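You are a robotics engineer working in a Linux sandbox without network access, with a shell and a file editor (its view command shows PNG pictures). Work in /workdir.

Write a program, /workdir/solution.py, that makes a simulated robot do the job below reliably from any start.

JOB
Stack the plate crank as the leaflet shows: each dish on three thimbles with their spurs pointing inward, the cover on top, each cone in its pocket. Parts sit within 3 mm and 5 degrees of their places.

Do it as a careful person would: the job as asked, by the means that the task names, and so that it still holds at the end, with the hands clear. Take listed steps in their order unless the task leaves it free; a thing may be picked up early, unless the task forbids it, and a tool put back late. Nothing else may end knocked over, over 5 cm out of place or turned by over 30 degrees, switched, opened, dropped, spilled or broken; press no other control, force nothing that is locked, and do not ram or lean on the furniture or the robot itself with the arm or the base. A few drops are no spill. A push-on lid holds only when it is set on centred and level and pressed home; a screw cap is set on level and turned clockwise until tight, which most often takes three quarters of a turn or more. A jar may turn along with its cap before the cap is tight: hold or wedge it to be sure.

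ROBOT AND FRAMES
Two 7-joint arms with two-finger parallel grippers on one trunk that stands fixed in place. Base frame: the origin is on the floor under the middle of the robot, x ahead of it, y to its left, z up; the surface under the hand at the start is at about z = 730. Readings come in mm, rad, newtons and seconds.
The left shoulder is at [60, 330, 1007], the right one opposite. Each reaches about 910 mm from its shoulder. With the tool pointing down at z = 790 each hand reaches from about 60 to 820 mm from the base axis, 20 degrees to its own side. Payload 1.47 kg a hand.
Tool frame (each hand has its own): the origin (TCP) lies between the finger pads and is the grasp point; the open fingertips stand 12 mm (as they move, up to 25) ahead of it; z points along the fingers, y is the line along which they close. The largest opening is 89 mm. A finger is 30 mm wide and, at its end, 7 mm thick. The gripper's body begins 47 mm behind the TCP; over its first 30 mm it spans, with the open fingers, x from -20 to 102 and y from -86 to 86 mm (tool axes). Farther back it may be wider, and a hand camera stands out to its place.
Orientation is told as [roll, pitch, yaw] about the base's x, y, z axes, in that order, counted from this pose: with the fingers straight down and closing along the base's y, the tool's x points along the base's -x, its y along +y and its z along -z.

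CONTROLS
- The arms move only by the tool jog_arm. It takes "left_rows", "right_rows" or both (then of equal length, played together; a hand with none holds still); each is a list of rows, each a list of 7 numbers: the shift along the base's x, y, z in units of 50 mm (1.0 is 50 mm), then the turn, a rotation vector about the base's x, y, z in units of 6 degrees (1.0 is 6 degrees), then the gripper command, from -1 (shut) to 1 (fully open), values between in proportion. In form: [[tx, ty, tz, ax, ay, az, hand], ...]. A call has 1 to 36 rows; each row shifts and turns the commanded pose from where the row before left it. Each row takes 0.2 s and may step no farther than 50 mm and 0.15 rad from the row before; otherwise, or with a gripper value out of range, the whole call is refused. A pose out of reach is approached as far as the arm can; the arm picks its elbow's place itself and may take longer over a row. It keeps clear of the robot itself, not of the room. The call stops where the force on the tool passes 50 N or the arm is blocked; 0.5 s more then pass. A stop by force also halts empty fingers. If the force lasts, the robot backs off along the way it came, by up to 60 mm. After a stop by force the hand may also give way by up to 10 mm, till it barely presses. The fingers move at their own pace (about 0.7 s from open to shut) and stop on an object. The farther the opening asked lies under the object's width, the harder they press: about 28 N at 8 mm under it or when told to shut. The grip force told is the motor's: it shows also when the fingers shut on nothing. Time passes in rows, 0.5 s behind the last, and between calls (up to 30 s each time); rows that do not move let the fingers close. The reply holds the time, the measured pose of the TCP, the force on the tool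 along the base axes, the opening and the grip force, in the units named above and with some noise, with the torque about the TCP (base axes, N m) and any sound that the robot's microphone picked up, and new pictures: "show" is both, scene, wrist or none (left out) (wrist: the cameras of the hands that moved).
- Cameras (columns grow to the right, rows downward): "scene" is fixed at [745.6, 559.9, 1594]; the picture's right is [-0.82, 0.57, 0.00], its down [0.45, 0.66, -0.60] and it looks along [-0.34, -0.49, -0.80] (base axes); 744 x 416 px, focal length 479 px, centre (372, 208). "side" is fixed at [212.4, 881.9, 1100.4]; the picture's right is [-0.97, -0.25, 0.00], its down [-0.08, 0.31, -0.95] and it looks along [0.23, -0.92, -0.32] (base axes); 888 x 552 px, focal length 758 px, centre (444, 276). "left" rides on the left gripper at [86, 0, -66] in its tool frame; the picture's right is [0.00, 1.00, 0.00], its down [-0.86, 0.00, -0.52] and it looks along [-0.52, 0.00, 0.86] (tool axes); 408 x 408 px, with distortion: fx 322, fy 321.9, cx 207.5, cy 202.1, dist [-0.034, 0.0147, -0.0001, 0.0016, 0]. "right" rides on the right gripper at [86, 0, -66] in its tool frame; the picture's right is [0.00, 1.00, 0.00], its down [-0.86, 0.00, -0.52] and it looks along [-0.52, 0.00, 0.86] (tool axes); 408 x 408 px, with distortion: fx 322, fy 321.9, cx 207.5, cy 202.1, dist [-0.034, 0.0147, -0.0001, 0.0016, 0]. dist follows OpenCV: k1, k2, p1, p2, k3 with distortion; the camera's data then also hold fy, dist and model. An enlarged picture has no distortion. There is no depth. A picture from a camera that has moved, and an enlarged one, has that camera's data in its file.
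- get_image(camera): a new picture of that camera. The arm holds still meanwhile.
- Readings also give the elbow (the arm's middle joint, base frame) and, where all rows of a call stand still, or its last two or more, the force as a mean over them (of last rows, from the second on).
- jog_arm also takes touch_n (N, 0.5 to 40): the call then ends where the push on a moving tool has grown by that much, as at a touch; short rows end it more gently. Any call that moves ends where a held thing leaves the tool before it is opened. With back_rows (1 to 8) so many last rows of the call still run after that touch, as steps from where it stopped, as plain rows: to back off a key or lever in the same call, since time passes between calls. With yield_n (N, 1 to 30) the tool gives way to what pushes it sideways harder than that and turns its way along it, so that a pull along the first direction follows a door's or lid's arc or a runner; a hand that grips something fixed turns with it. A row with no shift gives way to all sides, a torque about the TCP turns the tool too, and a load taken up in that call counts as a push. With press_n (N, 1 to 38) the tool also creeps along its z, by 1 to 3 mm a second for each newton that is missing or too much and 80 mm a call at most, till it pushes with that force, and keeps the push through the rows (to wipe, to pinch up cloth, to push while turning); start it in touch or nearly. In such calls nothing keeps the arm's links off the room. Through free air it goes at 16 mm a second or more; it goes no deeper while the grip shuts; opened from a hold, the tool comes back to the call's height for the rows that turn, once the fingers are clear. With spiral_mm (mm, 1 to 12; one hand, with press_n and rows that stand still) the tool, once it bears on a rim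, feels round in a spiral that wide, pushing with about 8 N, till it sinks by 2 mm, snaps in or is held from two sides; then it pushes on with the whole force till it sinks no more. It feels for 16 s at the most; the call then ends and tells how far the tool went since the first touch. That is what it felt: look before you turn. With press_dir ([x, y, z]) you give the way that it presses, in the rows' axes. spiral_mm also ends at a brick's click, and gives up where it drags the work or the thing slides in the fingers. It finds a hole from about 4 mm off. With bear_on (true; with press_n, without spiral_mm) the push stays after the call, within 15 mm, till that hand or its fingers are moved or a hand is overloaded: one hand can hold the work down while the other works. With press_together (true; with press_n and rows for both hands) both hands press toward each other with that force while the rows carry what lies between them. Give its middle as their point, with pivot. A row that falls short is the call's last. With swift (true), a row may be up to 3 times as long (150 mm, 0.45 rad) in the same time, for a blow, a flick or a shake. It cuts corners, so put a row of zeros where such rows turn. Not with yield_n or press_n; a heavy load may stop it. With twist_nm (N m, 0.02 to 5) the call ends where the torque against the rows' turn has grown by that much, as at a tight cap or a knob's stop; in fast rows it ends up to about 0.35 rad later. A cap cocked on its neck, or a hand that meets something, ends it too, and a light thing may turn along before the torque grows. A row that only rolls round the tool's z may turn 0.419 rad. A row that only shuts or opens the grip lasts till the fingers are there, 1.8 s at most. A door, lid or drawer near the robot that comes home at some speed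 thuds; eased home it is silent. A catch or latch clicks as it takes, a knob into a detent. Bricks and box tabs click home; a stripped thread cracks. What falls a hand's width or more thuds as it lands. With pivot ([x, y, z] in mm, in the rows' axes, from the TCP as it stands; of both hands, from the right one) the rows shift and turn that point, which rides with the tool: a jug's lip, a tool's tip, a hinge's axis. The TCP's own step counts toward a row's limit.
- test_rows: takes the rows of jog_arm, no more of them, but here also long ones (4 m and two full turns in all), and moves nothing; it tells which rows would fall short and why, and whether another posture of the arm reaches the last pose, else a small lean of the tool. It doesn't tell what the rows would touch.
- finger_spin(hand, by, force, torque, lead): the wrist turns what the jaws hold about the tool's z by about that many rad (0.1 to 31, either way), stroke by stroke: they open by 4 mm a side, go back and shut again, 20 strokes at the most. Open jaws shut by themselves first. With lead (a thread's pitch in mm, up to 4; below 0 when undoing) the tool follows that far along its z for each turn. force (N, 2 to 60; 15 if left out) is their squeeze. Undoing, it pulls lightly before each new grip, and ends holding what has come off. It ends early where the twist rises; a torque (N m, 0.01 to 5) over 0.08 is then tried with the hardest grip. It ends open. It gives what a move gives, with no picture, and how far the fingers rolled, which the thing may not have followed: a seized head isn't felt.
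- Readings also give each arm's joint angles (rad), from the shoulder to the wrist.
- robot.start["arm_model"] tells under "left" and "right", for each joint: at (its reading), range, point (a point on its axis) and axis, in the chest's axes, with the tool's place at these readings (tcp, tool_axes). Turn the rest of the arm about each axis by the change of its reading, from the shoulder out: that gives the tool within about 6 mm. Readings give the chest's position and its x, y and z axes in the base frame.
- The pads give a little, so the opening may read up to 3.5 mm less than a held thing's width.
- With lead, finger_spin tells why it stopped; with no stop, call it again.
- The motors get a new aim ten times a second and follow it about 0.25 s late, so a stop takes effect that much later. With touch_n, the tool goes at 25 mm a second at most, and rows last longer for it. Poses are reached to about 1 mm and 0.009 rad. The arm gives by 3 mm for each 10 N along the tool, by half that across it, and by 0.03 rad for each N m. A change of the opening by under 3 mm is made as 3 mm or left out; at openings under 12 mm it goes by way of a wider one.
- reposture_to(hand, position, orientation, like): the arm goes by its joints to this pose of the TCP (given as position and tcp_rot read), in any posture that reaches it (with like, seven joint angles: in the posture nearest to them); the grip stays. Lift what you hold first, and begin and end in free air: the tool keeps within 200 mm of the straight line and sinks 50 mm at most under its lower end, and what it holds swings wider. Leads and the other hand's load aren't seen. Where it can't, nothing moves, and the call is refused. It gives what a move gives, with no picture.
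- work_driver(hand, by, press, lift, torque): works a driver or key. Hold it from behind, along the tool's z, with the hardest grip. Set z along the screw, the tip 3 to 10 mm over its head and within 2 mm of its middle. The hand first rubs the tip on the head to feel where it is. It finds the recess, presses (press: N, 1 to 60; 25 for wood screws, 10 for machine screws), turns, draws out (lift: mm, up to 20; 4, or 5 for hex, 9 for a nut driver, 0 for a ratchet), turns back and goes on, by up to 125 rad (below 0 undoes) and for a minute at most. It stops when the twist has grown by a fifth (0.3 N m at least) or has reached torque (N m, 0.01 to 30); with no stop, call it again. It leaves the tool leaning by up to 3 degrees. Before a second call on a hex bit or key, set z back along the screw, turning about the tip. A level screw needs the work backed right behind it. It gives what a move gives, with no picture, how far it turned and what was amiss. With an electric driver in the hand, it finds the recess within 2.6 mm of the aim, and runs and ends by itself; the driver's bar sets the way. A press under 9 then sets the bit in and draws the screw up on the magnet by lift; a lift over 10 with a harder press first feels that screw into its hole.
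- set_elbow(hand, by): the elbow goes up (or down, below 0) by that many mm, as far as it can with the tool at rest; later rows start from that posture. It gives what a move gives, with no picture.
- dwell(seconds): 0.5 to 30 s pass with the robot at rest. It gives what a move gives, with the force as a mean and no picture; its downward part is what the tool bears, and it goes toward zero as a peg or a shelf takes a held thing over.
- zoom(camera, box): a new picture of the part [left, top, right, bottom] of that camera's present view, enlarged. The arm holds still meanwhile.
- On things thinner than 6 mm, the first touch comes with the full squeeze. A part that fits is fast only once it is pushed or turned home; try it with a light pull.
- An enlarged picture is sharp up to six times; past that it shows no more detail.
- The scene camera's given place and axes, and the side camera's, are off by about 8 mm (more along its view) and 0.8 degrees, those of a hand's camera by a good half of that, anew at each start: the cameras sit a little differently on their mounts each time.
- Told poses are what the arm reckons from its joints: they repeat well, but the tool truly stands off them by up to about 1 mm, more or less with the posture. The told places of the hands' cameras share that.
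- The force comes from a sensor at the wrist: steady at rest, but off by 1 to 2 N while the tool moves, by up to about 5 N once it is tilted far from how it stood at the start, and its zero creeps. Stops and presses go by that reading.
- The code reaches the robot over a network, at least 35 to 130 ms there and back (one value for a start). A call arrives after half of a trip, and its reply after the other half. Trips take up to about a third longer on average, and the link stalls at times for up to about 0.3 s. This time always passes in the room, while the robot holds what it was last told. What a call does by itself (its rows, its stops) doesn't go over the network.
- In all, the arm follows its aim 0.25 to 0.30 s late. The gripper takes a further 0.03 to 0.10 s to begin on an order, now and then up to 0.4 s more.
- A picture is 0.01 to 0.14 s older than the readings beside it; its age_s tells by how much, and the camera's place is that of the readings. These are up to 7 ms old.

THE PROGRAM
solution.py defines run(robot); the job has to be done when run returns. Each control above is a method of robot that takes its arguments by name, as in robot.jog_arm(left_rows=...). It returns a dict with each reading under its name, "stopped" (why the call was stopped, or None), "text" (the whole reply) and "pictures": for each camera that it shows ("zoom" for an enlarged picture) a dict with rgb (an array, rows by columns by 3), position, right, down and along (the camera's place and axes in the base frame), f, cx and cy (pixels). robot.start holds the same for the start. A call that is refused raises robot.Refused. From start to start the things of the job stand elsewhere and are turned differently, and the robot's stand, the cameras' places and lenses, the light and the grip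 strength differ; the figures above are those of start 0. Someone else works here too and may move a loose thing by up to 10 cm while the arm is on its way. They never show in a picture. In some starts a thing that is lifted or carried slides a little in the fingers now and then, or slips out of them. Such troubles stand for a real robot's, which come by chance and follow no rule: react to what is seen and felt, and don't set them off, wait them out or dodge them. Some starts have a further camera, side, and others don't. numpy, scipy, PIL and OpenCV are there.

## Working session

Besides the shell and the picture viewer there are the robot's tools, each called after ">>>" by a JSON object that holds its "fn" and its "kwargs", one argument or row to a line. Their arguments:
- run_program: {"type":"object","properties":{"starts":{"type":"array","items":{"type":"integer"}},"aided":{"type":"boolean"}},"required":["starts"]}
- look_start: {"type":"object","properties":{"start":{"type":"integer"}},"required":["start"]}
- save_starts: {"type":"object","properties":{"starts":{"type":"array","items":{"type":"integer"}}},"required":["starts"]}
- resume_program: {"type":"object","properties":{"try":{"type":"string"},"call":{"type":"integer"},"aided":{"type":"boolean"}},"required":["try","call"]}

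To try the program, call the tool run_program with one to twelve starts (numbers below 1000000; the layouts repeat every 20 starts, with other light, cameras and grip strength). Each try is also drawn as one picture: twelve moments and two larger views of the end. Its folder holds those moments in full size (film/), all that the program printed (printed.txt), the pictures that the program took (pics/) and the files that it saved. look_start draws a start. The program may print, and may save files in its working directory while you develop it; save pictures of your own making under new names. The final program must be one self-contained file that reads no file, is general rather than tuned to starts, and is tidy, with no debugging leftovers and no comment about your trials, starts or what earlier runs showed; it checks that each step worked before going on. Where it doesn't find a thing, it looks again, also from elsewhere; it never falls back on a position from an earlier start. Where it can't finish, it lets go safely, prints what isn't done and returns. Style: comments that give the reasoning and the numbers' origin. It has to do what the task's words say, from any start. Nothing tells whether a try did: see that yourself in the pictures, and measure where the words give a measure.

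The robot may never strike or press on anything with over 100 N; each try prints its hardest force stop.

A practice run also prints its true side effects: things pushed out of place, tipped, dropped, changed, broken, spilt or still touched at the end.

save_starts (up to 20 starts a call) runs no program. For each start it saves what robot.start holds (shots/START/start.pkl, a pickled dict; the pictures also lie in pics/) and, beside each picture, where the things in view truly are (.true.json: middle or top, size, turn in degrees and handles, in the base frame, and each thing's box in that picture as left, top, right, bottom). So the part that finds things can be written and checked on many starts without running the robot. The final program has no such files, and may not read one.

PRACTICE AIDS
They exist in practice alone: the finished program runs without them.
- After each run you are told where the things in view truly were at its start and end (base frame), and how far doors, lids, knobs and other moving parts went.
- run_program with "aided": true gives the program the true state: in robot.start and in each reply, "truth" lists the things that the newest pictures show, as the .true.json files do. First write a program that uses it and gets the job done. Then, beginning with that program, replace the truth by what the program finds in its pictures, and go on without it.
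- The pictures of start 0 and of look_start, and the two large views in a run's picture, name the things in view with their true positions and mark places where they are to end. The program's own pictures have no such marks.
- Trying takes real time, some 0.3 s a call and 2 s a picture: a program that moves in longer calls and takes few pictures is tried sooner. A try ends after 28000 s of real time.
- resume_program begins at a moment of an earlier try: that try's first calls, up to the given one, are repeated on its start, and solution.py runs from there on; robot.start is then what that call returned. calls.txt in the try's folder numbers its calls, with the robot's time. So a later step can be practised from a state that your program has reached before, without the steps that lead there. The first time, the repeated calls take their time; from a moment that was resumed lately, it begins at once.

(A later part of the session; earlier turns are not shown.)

>>> {"fn": "run_program", "kwargs": {
  "starts": [116,118,121,124,125,126,127,129,130,131,132,133],
  "aided": true
}}

```text
start 116: the program ran to its end; ended at 1021 s after 643 calls; force stops 0; side effects: none; picture: runs/043_start116/film.png
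truly, at the start (base frame, mm): crank base middle [391.0, 19.0, 754.0], turned 124.0 degrees; kiln thimble middle [270.0, -142.0, 761.0], turned 107.0 degrees; kiln thimble middle [360.0, -145.0, 761.0], turned 132.0 degrees; kiln thimble middle [434.0, -144.0, 761.0], turned 119.0 degrees; glazed dish middle [262.0, 407.0, 750.0], turned -78.0 degrees; kiln thimble middle [283.0, -213.0, 761.0], turned 106.0 degrees; kiln thimble middle [344.0, -221.0, 761.0], turned 113.0 degrees; kiln thimble middle [498.0, -153.0, 761.0], turned -117.0 degrees; glazed dish middle [424.0, 211.0, 750.0], turned -90.0 degrees; kiln thimble middle [283.0, -287.0, 761.0], turned 117.0 degrees; kiln thimble middle [334.0, -313.0, 761.0], turned -15.0 degrees; kiln thimble middle [409.0, -291.0, 761.0], turned 7.0 degrees; glazed dish middle [299.0, 211.0, 750.0], turned -90.0 degrees; kiln thimble middle [299.0, -380.0, 761.0], turned -133.0 degrees; kiln thimble middle [574.0, -281.0, 761.0], turned -105.0 degrees; kiln thimble middle [388.0, -368.0, 761.0], turned -15.0 degrees
truly, at the end (base frame, mm): crank base middle [391.0, 19.0, 754.0], turned 124.0 degrees; kiln thimble middle [339.0, -17.0, 777.0], turned -55.0 degrees; kiln thimble middle [423.0, -10.0, 807.0], turned 65.0 degrees; kiln thimble middle [375.0, 60.0, 777.0], turned -176.0 degrees; glazed dish middle [379.0, 11.0, 775.0], turned -120.0 degrees; kiln thimble middle [339.0, -16.0, 837.0], turned -56.0 degrees; kiln thimble middle [376.0, 60.0, 837.0], turned -175.0 degrees; kiln thimble middle [424.0, -10.0, 777.0], turned 65.0 degrees; glazed dish middle [379.0, 11.0, 805.0], turned -149.0 degrees; kiln thimble middle [423.0, -9.0, 837.0], turned 65.0 degrees; kiln thimble middle [376.0, 59.0, 807.0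], turned -175.0 degrees; kiln thimble middle [375.0, 60.0, 867.0], turned -176.0 degrees; glazed dish middle [379.0, 12.0, 835.0], turned -56.0 degrees; kiln thimble middle [339.0, -15.0, 867.0], turned -55.0 degrees; kiln thimble middle [423.0, -9.0, 867.0], turned 64.0 degrees; kiln thimble middle [339.0, -17.0, 807.0], turned -56.0 degrees
[547] The yellow cone stopped 3.9 mm above its seat; aiming again.
[558] The yellow cone stopped 3.9 mm above its seat; aiming again.
[569] The yellow cone stopped 4.5 mm above its seat; aiming again.
[569] Trying again: the yellow cone won't go home.
[637] The crank is stacked.

start 118: the program ran to its end; ended at 955 s after 580 calls; force stops 0; side effects: none; picture: runs/043_start118/film.png
truly, at the start (base frame, mm): crank base middle [516.0, 15.0, 754.0], turned -90.0 degrees; kiln thimble middle [397.0, 126.0, 761.0], turned 3.0 degrees; kiln thimble middle [518.0, -206.0, 761.0], turned 133.0 degrees; kiln thimble middle [415.0, -158.0, 761.0], turned 4.0 degrees; glazed dish middle [441.0, 357.0, 750.0], turned -19.0 degrees; kiln thimble middle [648.0, -107.0, 761.0], turned -66.0 degrees; kiln thimble middle [649.0, -8.0, 761.0], turned -77.0 degrees; kiln thimble middle [633.0, -222.0, 761.0], turned 58.0 degrees; glazed dish middle [686.0, 124.0, 750.0], turned 30.0 degrees; kiln thimble middle [410.0, -316.0, 761.0], turned -78.0 degrees; kiln thimble middle [457.0, -248.0, 761.0], turned 105.0 degrees; kiln thimble middle [616.0, -332.0, 761.0], turned 64.0 degrees; glazed dish middle [440.0, 205.0, 750.0], turned -90.0 degrees; kiln thimble middle [625.0, -387.0, 761.0], turned 174.0 degrees; kiln thimble middle [502.0, -365.0, 761.0], turned 115.0 degrees; kiln thimble middle [518.0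, -265.0, 761.0], turned 46.0 degrees
truly, at the end (base frame, mm): crank base middle [517.0, 15.0, 754.0], turned -90.0 degrees; kiln thimble middle [580.0, 15.0, 777.0], turned 90.0 degrees; kiln thimble middle [581.0, 15.0, 807.0], turned 90.0 degrees; kiln thimble middle [507.0, -27.0, 807.0], turned -30.0 degrees; glazed dish middle [532.0, 16.0, 775.0], turned -78.0 degrees; kiln thimble middle [507.0, 57.0, 777.0], turned -149.0 degrees; kiln thimble middle [507.0, -27.0, 777.0], turned -30.0 degrees; kiln thimble middle [507.0, 57.0, 807.0], turned -150.0 degrees; glazed dish middle [532.0, 15.0, 805.0], turned -45.0 degrees; kiln thimble middle [507.0, 57.0, 837.0], turned -150.0 degrees; kiln thimble middle [508.0, -27.0, 837.0], turned -30.0 degrees; kiln thimble middle [508.0, -27.0, 867.0], turned -30.0 degrees; glazed dish middle [531.0, 16.0, 835.0], turned -121.0 degrees; kiln thimble middle [507.0, 58.0, 867.0], turned -150.0 degrees; kiln thimble middle [581.0, 16.0, 867.0], turned 90.0 degrees; kiln thimble middle [581.0, 15.0, 837.0], turned 90.0 degrees
[574] The crank is stacked.

start 121: the program ran to its end; ended at 824 s after 535 calls; force stops 0; side effects: none; picture: runs/043_start121/film.png
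truly, at the start (base frame, mm): crank base middle [376.0, 40.0, 754.0], turned 93.0 degrees; kiln thimble middle [245.0, -158.0, 761.0], turned 15.0 degrees; kiln thimble middle [383.0, -91.0, 761.0], turned -19.0 degrees; kiln thimble middle [266.0, -88.0, 761.0], turned 95.0 degrees; glazed dish middle [267.0, 408.0, 750.0], turned 108.0 degrees; kiln thimble middle [297.0, -219.0, 761.0], turned 39.0 degrees; kiln thimble middle [355.0, -224.0, 761.0], turned 143.0 degrees; kiln thimble middle [458.0, -222.0, 761.0], turned 43.0 degrees; glazed dish middle [415.0, 205.0, 750.0], turned -90.0 degrees; kiln thimble middle [277.0, -293.0, 761.0], turned 117.0 degrees; kiln thimble middle [366.0, -317.0, 761.0], turned 118.0 degrees; kiln thimble middle [475.0, -372.0, 761.0], turned 77.0 degrees; glazed dish middle [290.0, 205.0, 750.0], turned -90.0 degrees; kiln thimble middle [567.0, -304.0, 761.0], turned 158.0 degrees; kiln thimble middle [280.0, -383.0, 761.0], turned 134.0 degrees; kiln thimble middle [557.0, -389.0, 761.0], turned 78.0 degrees
truly, at the end (base frame, mm): crank base middle [376.0, 40.0, 754.0], turned 93.0 degrees; kiln thimble middle [388.0, -2.0, 777.0], turned 33.0 degrees; kiln thimble middle [384.0, 82.0, 777.0], turned 152.0 degrees; kiln thimble middle [312.0, 37.0, 777.0], turned -88.0 degrees; glazed dish middle [361.0, 39.0, 775.0], turned 110.0 degrees; kiln thimble middle [313.0, 37.0, 807.0], turned -88.0 degrees; kiln thimble middle [384.0, 82.0, 807.0], turned 153.0 degrees; kiln thimble middle [388.0, -2.0, 807.0], turned 32.0 degrees; glazed dish middle [362.0, 40.0, 805.0], turned -148.0 degrees; kiln thimble middle [385.0, 82.0, 837.0], turned 152.0 degrees; kiln thimble middle [313.0, 38.0, 837.0], turned -87.0 degrees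; kiln thimble middle [313.0, 38.0, 867.0], turned -87.0 degrees; glazed dish middle [362.0, 40.0, 835.0], turned -73.0 degrees; kiln thimble middle [388.0, -2.0, 837.0], turned 32.0 degrees; kiln thimble middle [384.0, 82.0, 867.0], turned 152.0 degrees; kiln thimble middle [388.0, -1.0, 867.0], turned 31.0 degrees
[529] The crank is stacked.

start 124: the program ran to its end; ended at 871 s after 555 calls; force stops 0; side effects: none; picture: runs/043_start124/film.png
truly, at the start (base frame, mm): crank base middle [495.0, -95.0, 754.0], turned 21.0 degrees; kiln thimble middle [426.0, -246.0, 761.0], turned 95.0 degrees; kiln thimble middle [637.0, -69.0, 761.0], turned -178.0 degrees; kiln thimble middle [585.0, -320.0, 761.0], turned -168.0 degrees; glazed dish middle [431.0, 301.0, 750.0], turned 8.0 degrees; kiln thimble middle [647.0, -296.0, 761.0], turned -119.0 degrees; kiln thimble middle [501.0, -282.0, 761.0], turned 173.0 degrees; kiln thimble middle [483.0, -339.0, 761.0], turned 157.0 degrees; glazed dish middle [565.0, 105.0, 750.0], turned -90.0 degrees; kiln thimble middle [411.0, -376.0, 761.0], turned 151.0 degrees; kiln thimble middle [507.0, -405.0, 761.0], turned 103.0 degrees; kiln thimble middle [558.0, -412.0, 761.0], turned -169.0 degrees; glazed dish middle [440.0, 105.0, 750.0], turned -90.0 degrees; kiln thimble middle [411.0, -472.0, 761.0], turned -132.0 degrees; kiln thimble middle [652.0, -350.0, 761.0], turned -140.0 degrees; kiln thimble middle [602.0, -437.0, 761.0], turned -168.0 degrees
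truly, at the end (base frame, mm): crank base middle [496.0, -95.0, 754.0], turned 21.0 degrees; kiln thimble middle [472.0, -36.0, 777.0], turned -159.0 degrees; kiln thimble middle [539.0, -89.0, 777.0], turned 82.0 degrees; kiln thimble middle [539.0, -89.0, 807.0], turned 81.0 degrees; glazed dish middle [491.0, -82.0, 775.0], turned 27.0 degrees; kiln thimble middle [461.0, -120.0, 807.0], turned -39.0 degrees; kiln thimble middle [460.0, -120.0, 777.0], turned -37.0 degrees; kiln thimble middle [473.0, -36.0, 807.0], turned -158.0 degrees; glazed dish middle [491.0, -82.0, 805.0], turned -21.0 degrees; kiln thimble middle [540.0, -90.0, 837.0], turned 81.0 degrees; kiln thimble middle [461.0, -120.0, 837.0], turned -39.0 degrees; kiln thimble middle [540.0, -90.0, 867.0], turned 81.0 degrees; glazed dish middle [492.0, -82.0, 835.0], turned -113.0 degrees; kiln thimble middle [461.0, -120.0, 867.0], turned -39.0 degrees; kiln thimble middle [473.0, -36.0, 837.0], turned -158.0 degrees; kiln thimble middle [473.0, -36.0, 867.0], turned -158.0 degrees
[549] The crank is stacked.

start 125: the program ran to its end; ended at 859 s after 568 calls; force stops 0; side effects: none; picture: runs/043_start125/film.png
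truly, at the start (base frame, mm): crank base middle [367.0, -85.0, 754.0], turned -90.0 degrees; kiln thimble middle [415.0, -220.0, 761.0], turned 8.0 degrees; kiln thimble middle [353.0, -251.0, 761.0], turned 132.0 degrees; kiln thimble middle [486.0, -217.0, 761.0], turned -135.0 degrees; glazed dish middle [257.0, 261.0, 750.0], turned -89.0 degrees; kiln thimble middle [292.0, -297.0, 761.0], turned 115.0 degrees; kiln thimble middle [375.0, -316.0, 761.0], turned 90.0 degrees; kiln thimble middle [438.0, -308.0, 761.0], turned 63.0 degrees; glazed dish middle [415.0, 105.0, 750.0], turned -90.0 degrees; kiln thimble middle [277.0, -393.0, 761.0], turned 117.0 degrees; kiln thimble middle [463.0, -443.0, 761.0], turned 130.0 degrees; kiln thimble middle [550.0, -380.0, 761.0], turned -22.0 degrees; glazed dish middle [301.0, 98.0, 750.0], turned -173.0 degrees; kiln thimble middle [239.0, -479.0, 761.0], turned -122.0 degrees; kiln thimble middle [353.0, -440.0, 761.0], turned -52.0 degrees; kiln thimble middle [439.0, -376.0, 761.0], turned 165.0 degrees
truly, at the end (base frame, mm): crank base middle [367.0, -85.0, 754.0], turned -90.0 degrees; kiln thimble middle [356.0, -128.0, 777.0], turned -30.0 degrees; kiln thimble middle [357.0, -42.0, 777.0], turned -150.0 degrees; kiln thimble middle [430.0, -85.0, 777.0], turned 90.0 degrees; glazed dish middle [381.0, -84.0, 775.0], turned -120.0 degrees; kiln thimble middle [356.0, -127.0, 807.0], turned -30.0 degrees; kiln thimble middle [430.0, -85.0, 807.0], turned 89.0 degrees; kiln thimble middle [357.0, -42.0, 807.0], turned -150.0 degrees; glazed dish middle [382.0, -85.0, 805.0], turned -119.0 degrees; kiln thimble middle [431.0, -85.0, 837.0], turned 91.0 degrees; kiln thimble middle [430.0, -85.0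, 867.0], turned 90.0 degrees; kiln thimble middle [357.0, -42.0, 837.0], turned -150.0 degrees; glazed dish middle [381.0, -85.0, 835.0], turned -128.0 degrees; kiln thimble middle [357.0, -42.0, 867.0], turned -150.0 degrees; kiln thimble middle [357.0, -127.0, 867.0], turned -30.0 degrees; kiln thimble middle [357.0, -127.0, 837.0], turned -30.0 degrees
[144] Trying again: the thimble isn't where it was seen.
[563] The crank is stacked.

start 126: the program ran to its end; ended at 875 s after 560 calls; force stops 0; side effects: none; picture: runs/043_start126/film.png
truly, at the start (base frame, mm): crank base middle [417.0, -85.0, 754.0], turned -90.0 degrees; kiln thimble middle [322.0, -270.0, 761.0], turned -113.0 degrees; kiln thimble middle [410.0, -226.0, 761.0], turned -128.0 degrees; kiln thimble middle [481.0, -220.0, 761.0], turned 55.0 degrees; glazed dish middle [327.0, 261.0, 750.0], turned 134.0 degrees; kiln thimble middle [421.0, -328.0, 761.0], turned -107.0 degrees; kiln thimble middle [544.0, -178.0, 761.0], turned -154.0 degrees; kiln thimble middle [495.0, -301.0, 761.0], turned 134.0 degrees; glazed dish middle [590.0, 43.0, 750.0], turned 23.0 degrees; kiln thimble middle [288.0, -433.0, 761.0], turned 153.0 degrees; kiln thimble middle [400.0, -408.0, 761.0], turned 79.0 degrees; kiln thimble middle [308.0, -364.0, 761.0], turned 46.0 degrees; glazed dish middle [340.0, 105.0, 750.0], turned -90.0 degrees; kiln thimble middle [323.0, -491.0, 761.0], turned -164.0 degrees; kiln thimble middle [402.0, -465.0, 761.0], turned 115.0 degrees; kiln thimble middle [548.0, -460.0, 761.0], turned 58.0 degrees
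truly, at the end (base frame, mm): crank base middle [417.0, -85.0, 754.0], turned -90.0 degrees; kiln thimble middle [407.0, -128.0, 807.0], turned -30.0 degrees; kiln thimble middle [407.0, -127.0, 777.0], turned -30.0 degrees; kiln thimble middle [407.0, -43.0, 777.0], turned -149.0 degrees; glazed dish middle [431.0, -84.0, 775.0], turned 148.0 degrees; kiln thimble middle [407.0, -43.0, 807.0], turned -150.0 degrees; kiln thimble middle [480.0, -85.0, 777.0], turned 90.0 degrees; kiln thimble middle [480.0, -85.0, 807.0], turned 90.0 degrees; glazed dish middle [432.0, -85.0, 805.0], turned 39.0 degrees; kiln thimble middle [406.0, -43.0, 837.0], turned -150.0 degrees; kiln thimble middle [481.0, -85.0, 837.0], turned 90.0 degrees; kiln thimble middle [408.0, -128.0, 837.0], turned -30.0 degrees; glazed dish middle [431.0, -85.0, 835.0], turned 17.0 degrees; kiln thimble middle [407.0, -43.0, 867.0], turned -149.0 degrees; kiln thimble middle [407.0, -128.0, 867.0], turned -30.0 degrees; kiln thimble middle [480.0, -85.0, 867.0], turned 90.0 degrees
[555] The crank is stacked.

start 127: the program ran to its end; ended at 964 s after 596 calls; force stops 0; side effects: none; picture: runs/043_start127/film.png
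truly, at the start (base frame, mm): crank base middle [542.0, -58.0, 754.0], turned -176.0 degrees; kiln thimble middle [403.0, -33.0, 761.0], turned 156.0 degrees; kiln thimble middle [359.0, -205.0, 761.0], turned 56.0 degrees; kiln thimble middle [426.0, -235.0, 761.0], turned 15.0 degrees; glazed dish middle [390.0, 235.0, 750.0], turned -90.0 degrees; kiln thimble middle [354.0, -97.0, 761.0], turned 4.0 degrees; kiln thimble middle [515.0, -243.0, 761.0], turned 91.0 degrees; kiln thimble middle [401.0, -143.0, 761.0], turned 173.0 degrees; glazed dish middle [515.0, 105.0, 750.0], turned -90.0 degrees; kiln thimble middle [381.0, -378.0, 761.0], turned 162.0 degrees; kiln thimble middle [491.0, -493.0, 761.0], turned 162.0 degrees; kiln thimble middle [654.0, -388.0, 761.0], turned 95.0 degrees; glazed dish middle [390.0, 105.0, 750.0], turned -90.0 degrees; kiln thimble middle [404.0, -481.0, 761.0], turned 178.0 degrees; kiln thimble middle [514.0, -346.0, 761.0], turned 18.0 degrees; kiln thimble middle [559.0, -433.0, 761.0], turned -160.0 degrees
truly, at the end (base frame, mm): crank base middle [542.0, -58.0, 754.0], turned -176.0 degrees; kiln thimble middle [499.0, -52.0, 777.0], turned -116.0 degrees; kiln thimble middle [584.0, -46.0, 807.0], turned 124.0 degrees; kiln thimble middle [547.0, -122.0, 807.0], turned 4.0 degrees; glazed dish middle [543.0, -73.0, 775.0], turned 140.0 degrees; kiln thimble middle [499.0, -52.0, 807.0], turned -115.0 degrees; kiln thimble middle [584.0, -46.0, 777.0], turned 123.0 degrees; kiln thimble middle [547.0, -122.0, 777.0], turned 4.0 degrees; glazed dish middle [543.0, -73.0, 805.0], turned -145.0 degrees; kiln thimble middle [547.0, -122.0, 837.0], turned 5.0 degrees; kiln thimble middle [547.0, -121.0, 867.0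], turned 5.0 degrees; kiln thimble middle [584.0, -46.0, 837.0], turned 124.0 degrees; glazed dish middle [543.0, -73.0, 835.0], turned 81.0 degrees; kiln thimble middle [584.0, -46.0, 867.0], turned 124.0 degrees; kiln thimble middle [499.0, -52.0, 837.0], turned -116.0 degrees; kiln thimble middle [499.0, -52.0, 867.0], turned -116.0 degrees
[527] Trying again: the yellow cone isn't where it was seen.
[591] The crank is stacked.

start 129: the program ran to its end; ended at 937 s after 566 calls; force stops 0; side effects: none; picture: runs/043_start129/film.png
truly, at the start (base frame, mm): crank base middle [456.0, -170.0, 754.0], turned -80.0 degrees; kiln thimble middle [314.0, -321.0, 761.0], turned 178.0 degrees; kiln thimble middle [403.0, -310.0, 761.0], turned 133.0 degrees; kiln thimble middle [476.0, -307.0, 761.0], turned 120.0 degrees; glazed dish middle [328.0, 273.0, 750.0], turned 99.0 degrees; kiln thimble middle [326.0, -379.0, 761.0], turned 107.0 degrees; kiln thimble middle [405.0, -383.0, 761.0], turned 144.0 degrees; kiln thimble middle [478.0, -381.0, 761.0], turned 131.0 degrees; glazed dish middle [564.0, 1.0, 750.0], turned -172.0 degrees; kiln thimble middle [328.0, -452.0, 761.0], turned 118.0 degrees; kiln thimble middle [398.0, -446.0, 761.0], turned 128.0 degrees; kiln thimble middle [593.0, -503.0, 761.0], turned -70.0 degrees; glazed dish middle [349.0, 13.0, 750.0], turned -74.0 degrees; kiln thimble middle [329.0, -526.0, 761.0], turned 129.0 degrees; kiln thimble middle [432.0, -533.0, 761.0], turned 96.0 degrees; kiln thimble middle [534.0, -535.0, 761.0], turned -62.0 degrees
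truly, at the end (base frame, mm): crank base middle [457.0, -170.0, 754.0], turned -80.0 degrees; kiln thimble middle [454.0, -213.0, 807.0], turned -20.0 degrees; kiln thimble middle [519.0, -159.0, 777.0], turned 100.0 degrees; kiln thimble middle [454.0, -214.0, 777.0], turned -20.0 degrees; glazed dish middle [471.0, -168.0, 775.0], turned 154.0 degrees; kiln thimble middle [440.0, -130.0, 807.0], turned -140.0 degrees; kiln thimble middle [520.0, -159.0, 807.0], turned 100.0 degrees; kiln thimble middle [440.0, -129.0, 777.0], turned -140.0 degrees; glazed dish middle [471.0, -168.0, 805.0], turned -176.0 degrees; kiln thimble middle [519.0, -159.0, 837.0], turned 100.0 degrees; kiln thimble middle [454.0, -214.0, 837.0], turned -21.0 degrees; kiln thimble middle [440.0, -130.0, 837.0], turned -141.0 degrees; glazed dish middle [471.0, -168.0, 835.0], turned -65.0 degrees; kiln thimble middle [440.0, -130.0, 867.0], turned -141.0 degrees; kiln thimble middle [455.0, -213.0, 867.0], turned -20.0 degrees; kiln thimble middle [520.0, -159.0, 867.0], turned 100.0 degrees
[559] The crank is stacked.

start 130: the program ran to its end; ended at 885 s after 579 calls; force stops 0; side effects: none; picture: runs/043_start130/film.png
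truly, at the start (base frame, mm): crank base middle [367.0, -41.0, 754.0], turned -91.0 degrees; kiln thimble middle [270.0, -215.0, 761.0], turned -25.0 degrees; kiln thimble middle [488.0, -154.0, 761.0], turned 168.0 degrees; kiln thimble middle [442.0, -174.0, 761.0], turned -165.0 degrees; glazed dish middle [267.0, 302.0, 750.0], turned 54.0 degrees; kiln thimble middle [273.0, -274.0, 761.0], turned 105.0 degrees; kiln thimble middle [332.0, -272.0, 761.0], turned 84.0 degrees; kiln thimble middle [470.0, -263.0, 761.0], turned 29.0 degrees; glazed dish middle [418.0, 148.0, 750.0], turned -91.0 degrees; kiln thimble middle [260.0, -365.0, 761.0], turned 28.0 degrees; kiln thimble middle [322.0, -393.0, 761.0], turned 70.0 degrees; kiln thimble middle [558.0, -329.0, 761.0], turned -128.0 degrees; glazed dish middle [293.0, 150.0, 750.0], turned -91.0 degrees; kiln thimble middle [395.0, -299.0, 761.0], turned 2.0 degrees; kiln thimble middle [562.0, -398.0, 761.0], turned -106.0 degrees; kiln thimble middle [433.0, -362.0, 761.0], turned 112.0 degrees
truly, at the end (base frame, mm): crank base middle [367.0, -41.0, 754.0], turned -91.0 degrees; kiln thimble middle [358.0, 2.0, 777.0], turned -151.0 degrees; kiln thimble middle [431.0, -42.0, 777.0], turned 90.0 degrees; kiln thimble middle [356.0, -83.0, 777.0], turned -31.0 degrees; glazed dish middle [382.0, -41.0, 775.0], turned 95.0 degrees; kiln thimble middle [358.0, 1.0, 807.0], turned -151.0 degrees; kiln thimble middle [356.0, -84.0, 807.0], turned -31.0 degrees; kiln thimble middle [432.0, -42.0, 807.0], turned 89.0 degrees; glazed dish middle [381.0, -42.0, 805.0], turned -16.0 degrees; kiln thimble middle [356.0, -83.0, 867.0], turned -32.0 degrees; kiln thimble middle [431.0, -42.0, 867.0], turned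 89.0 degrees; kiln thimble middle [358.0, 1.0, 837.0], turned -151.0 degrees; glazed dish middle [382.0, -42.0, 835.0], turned 147.0 degrees; kiln thimble middle [356.0, -83.0, 837.0], turned -31.0 degrees; kiln thimble middle [358.0, 1.0, 867.0], turned -151.0 degrees; kiln thimble middle [431.0, -42.0, 837.0], turned 89.0 degrees
[155] Trying again: the jaws closed to 0 mm on the blue dish.
[177] Trying again: the blue dish isn't where it was seen.
[573] The crank is stacked.

start 131: the program ran to its end; ended at 799 s after 536 calls; force stops 0; side effects: none; picture: runs/043_start131/film.png
truly, at the start (base frame, mm): crank base middle [551.0, -88.0, 754.0], turned 16.0 degrees; kiln thimble middle [444.0, -255.0, 761.0], turned 44.0 degrees; kiln thimble middle [506.0, -250.0, 761.0], turned 133.0 degrees; kiln thimble middle [563.0, -260.0, 761.0], turned -31.0 degrees; glazed dish middle [390.0, 294.0, 750.0], turned 133.0 degrees; kiln thimble middle [400.0, -176.0, 761.0], turned 167.0 degrees; kiln thimble middle [508.0, -323.0, 761.0], turned 144.0 degrees; kiln thimble middle [582.0, -320.0, 761.0], turned 131.0 degrees; glazed dish middle [560.0, 107.0, 750.0], turned -89.0 degrees; kiln thimble middle [460.0, -394.0, 761.0], turned 52.0 degrees; kiln thimble middle [535.0, -400.0, 761.0], turned 11.0 degrees; kiln thimble middle [691.0, -468.0, 761.0], turned -101.0 degrees; glazed dish middle [435.0, 105.0, 750.0], turned -89.0 degrees; kiln thimble middle [387.0, -346.0, 761.0], turned 103.0 degrees; kiln thimble middle [585.0, -412.0, 761.0], turned 127.0 degrees; kiln thimble middle [551.0, -493.0, 761.0], turned 164.0 degrees
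truly, at the end (base frame, mm): crank base middle [551.0, -88.0, 754.0], turned 16.0 degrees; kiln thimble middle [595.0, -85.0, 807.0], turned 75.0 degrees; kiln thimble middle [534.0, -27.0, 777.0], turned -164.0 degrees; kiln thimble middle [513.0, -109.0, 777.0], turned -43.0 degrees; glazed dish middle [547.0, -73.0, 775.0], turned -58.0 degrees; kiln thimble middle [595.0, -85.0, 777.0], turned 76.0 degrees; kiln thimble middle [534.0, -27.0, 807.0], turned -163.0 degrees; kiln thimble middle [513.0, -108.0, 807.0], turned -43.0 degrees; glazed dish middle [548.0, -73.0, 805.0], turned -26.0 degrees; kiln thimble middle [514.0, -109.0, 837.0], turned -45.0 degrees; kiln thimble middle [534.0, -27.0, 837.0], turned -163.0 degrees; kiln thimble middle [513.0, -109.0, 867.0], turned -44.0 degrees; glazed dish middle [548.0, -73.0, 835.0], turned -147.0 degrees; kiln thimble middle [595.0, -85.0, 837.0], turned 75.0 degrees; kiln thimble middle [595.0, -86.0, 867.0], turned 76.0 degrees; kiln thimble middle [534.0, -26.0, 867.0], turned -163.0 degrees
[531] The crank is stacked.

start 132: the program ran to its end; ended at 806 s after 554 calls; force stops 0; side effects: none; picture: runs/043_start132/film.png
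truly, at the start (base frame, mm): crank base middle [336.0, -126.0, 754.0], turned -4.0 degrees; kiln thimble middle [276.0, -296.0, 761.0], turned 95.0 degrees; kiln thimble middle [354.0, -305.0, 761.0], turned -53.0 degrees; kiln thimble middle [447.0, -353.0, 761.0], turned 65.0 degrees; glazed dish middle [292.0, 251.0, 750.0], turned -92.0 degrees; kiln thimble middle [276.0, -369.0, 761.0], turned 106.0 degrees; kiln thimble middle [351.0, -373.0, 761.0], turned -92.0 degrees; kiln thimble middle [463.0, -254.0, 761.0], turned 96.0 degrees; glazed dish middle [543.0, 0.0, 750.0], turned 71.0 degrees; kiln thimble middle [234.0, -441.0, 761.0], turned 12.0 degrees; kiln thimble middle [383.0, -458.0, 761.0], turned 48.0 degrees; kiln thimble middle [462.0, -445.0, 761.0], turned 72.0 degrees; glazed dish middle [334.0, 55.0, 750.0], turned 89.0 degrees; kiln thimble middle [297.0, -527.0, 761.0], turned 49.0 degrees; kiln thimble middle [483.0, -534.0, 761.0], turned 3.0 degrees; kiln thimble middle [562.0, -400.0, 761.0], turned -88.0 degrees
truly, at the end (base frame, mm): crank base middle [336.0, -126.0, 754.0], turned -4.0 degrees; kiln thimble middle [378.0, -139.0, 777.0], turned 56.0 degrees; kiln thimble middle [293.0, -133.0, 777.0], turned -63.0 degrees; kiln thimble middle [293.0, -133.0, 807.0], turned -64.0 degrees; glazed dish middle [337.0, -113.0, 775.0], turned -125.0 degrees; kiln thimble middle [378.0, -140.0, 807.0], turned 56.0 degrees; kiln thimble middle [341.0, -63.0, 807.0], turned 176.0 degrees; kiln thimble middle [341.0, -63.0, 777.0], turned 176.0 degrees; glazed dish middle [338.0, -112.0, 805.0], turned 37.0 degrees; kiln thimble middle [379.0, -139.0, 837.0], turned 56.0 degrees; kiln thimble middle [341.0, -63.0, 837.0], turned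 176.0 degrees; kiln thimble middle [378.0, -139.0, 867.0], turned 55.0 degrees; glazed dish middle [338.0, -112.0, 835.0], turned 115.0 degrees; kiln thimble middle [341.0, -63.0, 867.0], turned 176.0 degrees; kiln thimble middle [294.0, -133.0, 867.0], turned -65.0 degrees; kiln thimble middle [294.0, -134.0, 837.0], turned -64.0 degrees
[548] The crank is stacked.

start 133: the program ran to its end; ended at 857 s after 563 calls; force stops 0; side effects: none; picture: runs/043_start133/film.png
truly, at the start (base frame, mm): crank base middle [367.0, -135.0, 754.0], turned -90.0 degrees; kiln thimble middle [255.0, -262.0, 761.0], turned 1.0 degrees; kiln thimble middle [339.0, -262.0, 761.0], turned -149.0 degrees; kiln thimble middle [487.0, -146.0, 761.0], turned 178.0 degrees; glazed dish middle [260.0, 266.0, 750.0], turned -134.0 degrees; kiln thimble middle [276.0, -369.0, 761.0], turned 106.0 degrees; kiln thimble middle [433.0, -316.0, 761.0], turned 166.0 degrees; kiln thimble middle [303.0, -317.0, 761.0], turned -52.0 degrees; glazed dish middle [539.0, 40.0, 750.0], turned -111.0 degrees; kiln thimble middle [248.0, -438.0, 761.0], turned 128.0 degrees; kiln thimble middle [534.0, -445.0, 761.0], turned -27.0 degrees; glazed dish middle [293.0, 30.0, 750.0], turned -62.0 degrees; kiln thimble middle [245.0, -539.0, 761.0], turned 78.0 degrees; kiln thimble middle [313.0, -525.0, 761.0], turned -126.0 degrees; kiln thimble middle [389.0, -469.0, 761.0], turned -109.0 degrees; glazed dish middle [402.0, 185.0, 750.0], turned 161.0 degrees
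truly, at the end (base frame, mm): crank base middle [367.0, -135.0, 754.0], turned -90.0 degrees; kiln thimble middle [431.0, -135.0, 867.0], turned 90.0 degrees; kiln thimble middle [431.0, -135.0, 777.0], turned 90.0 degrees; kiln thimble middle [357.0, -177.0, 777.0], turned -30.0 degrees; glazed dish middle [382.0, -135.0, 775.0], turned -89.0 degrees; kiln thimble middle [431.0, -135.0, 807.0], turned 89.0 degrees; kiln thimble middle [357.0, -93.0, 777.0], turned -149.0 degrees; kiln thimble middle [358.0, -177.0, 807.0], turned -29.0 degrees; glazed dish middle [382.0, -135.0, 805.0], turned -129.0 degrees; kiln thimble middle [358.0, -92.0, 807.0], turned -150.0 degrees; kiln thimble middle [431.0, -135.0, 837.0], turned 89.0 degrees; kiln thimble middle [358.0, -177.0, 867.0], turned -29.0 degrees; glazed dish middle [382.0, -134.0, 835.0], turned 56.0 degrees; kiln thimble middle [358.0, -92.0, 867.0], turned -150.0 degrees; kiln thimble middle [358.0, -93.0, 837.0], turned -150.0 degrees; kiln thimble middle [358.0, -177.0, 837.0], turned -30.0 degrees
[557] The crank is stacked.
```

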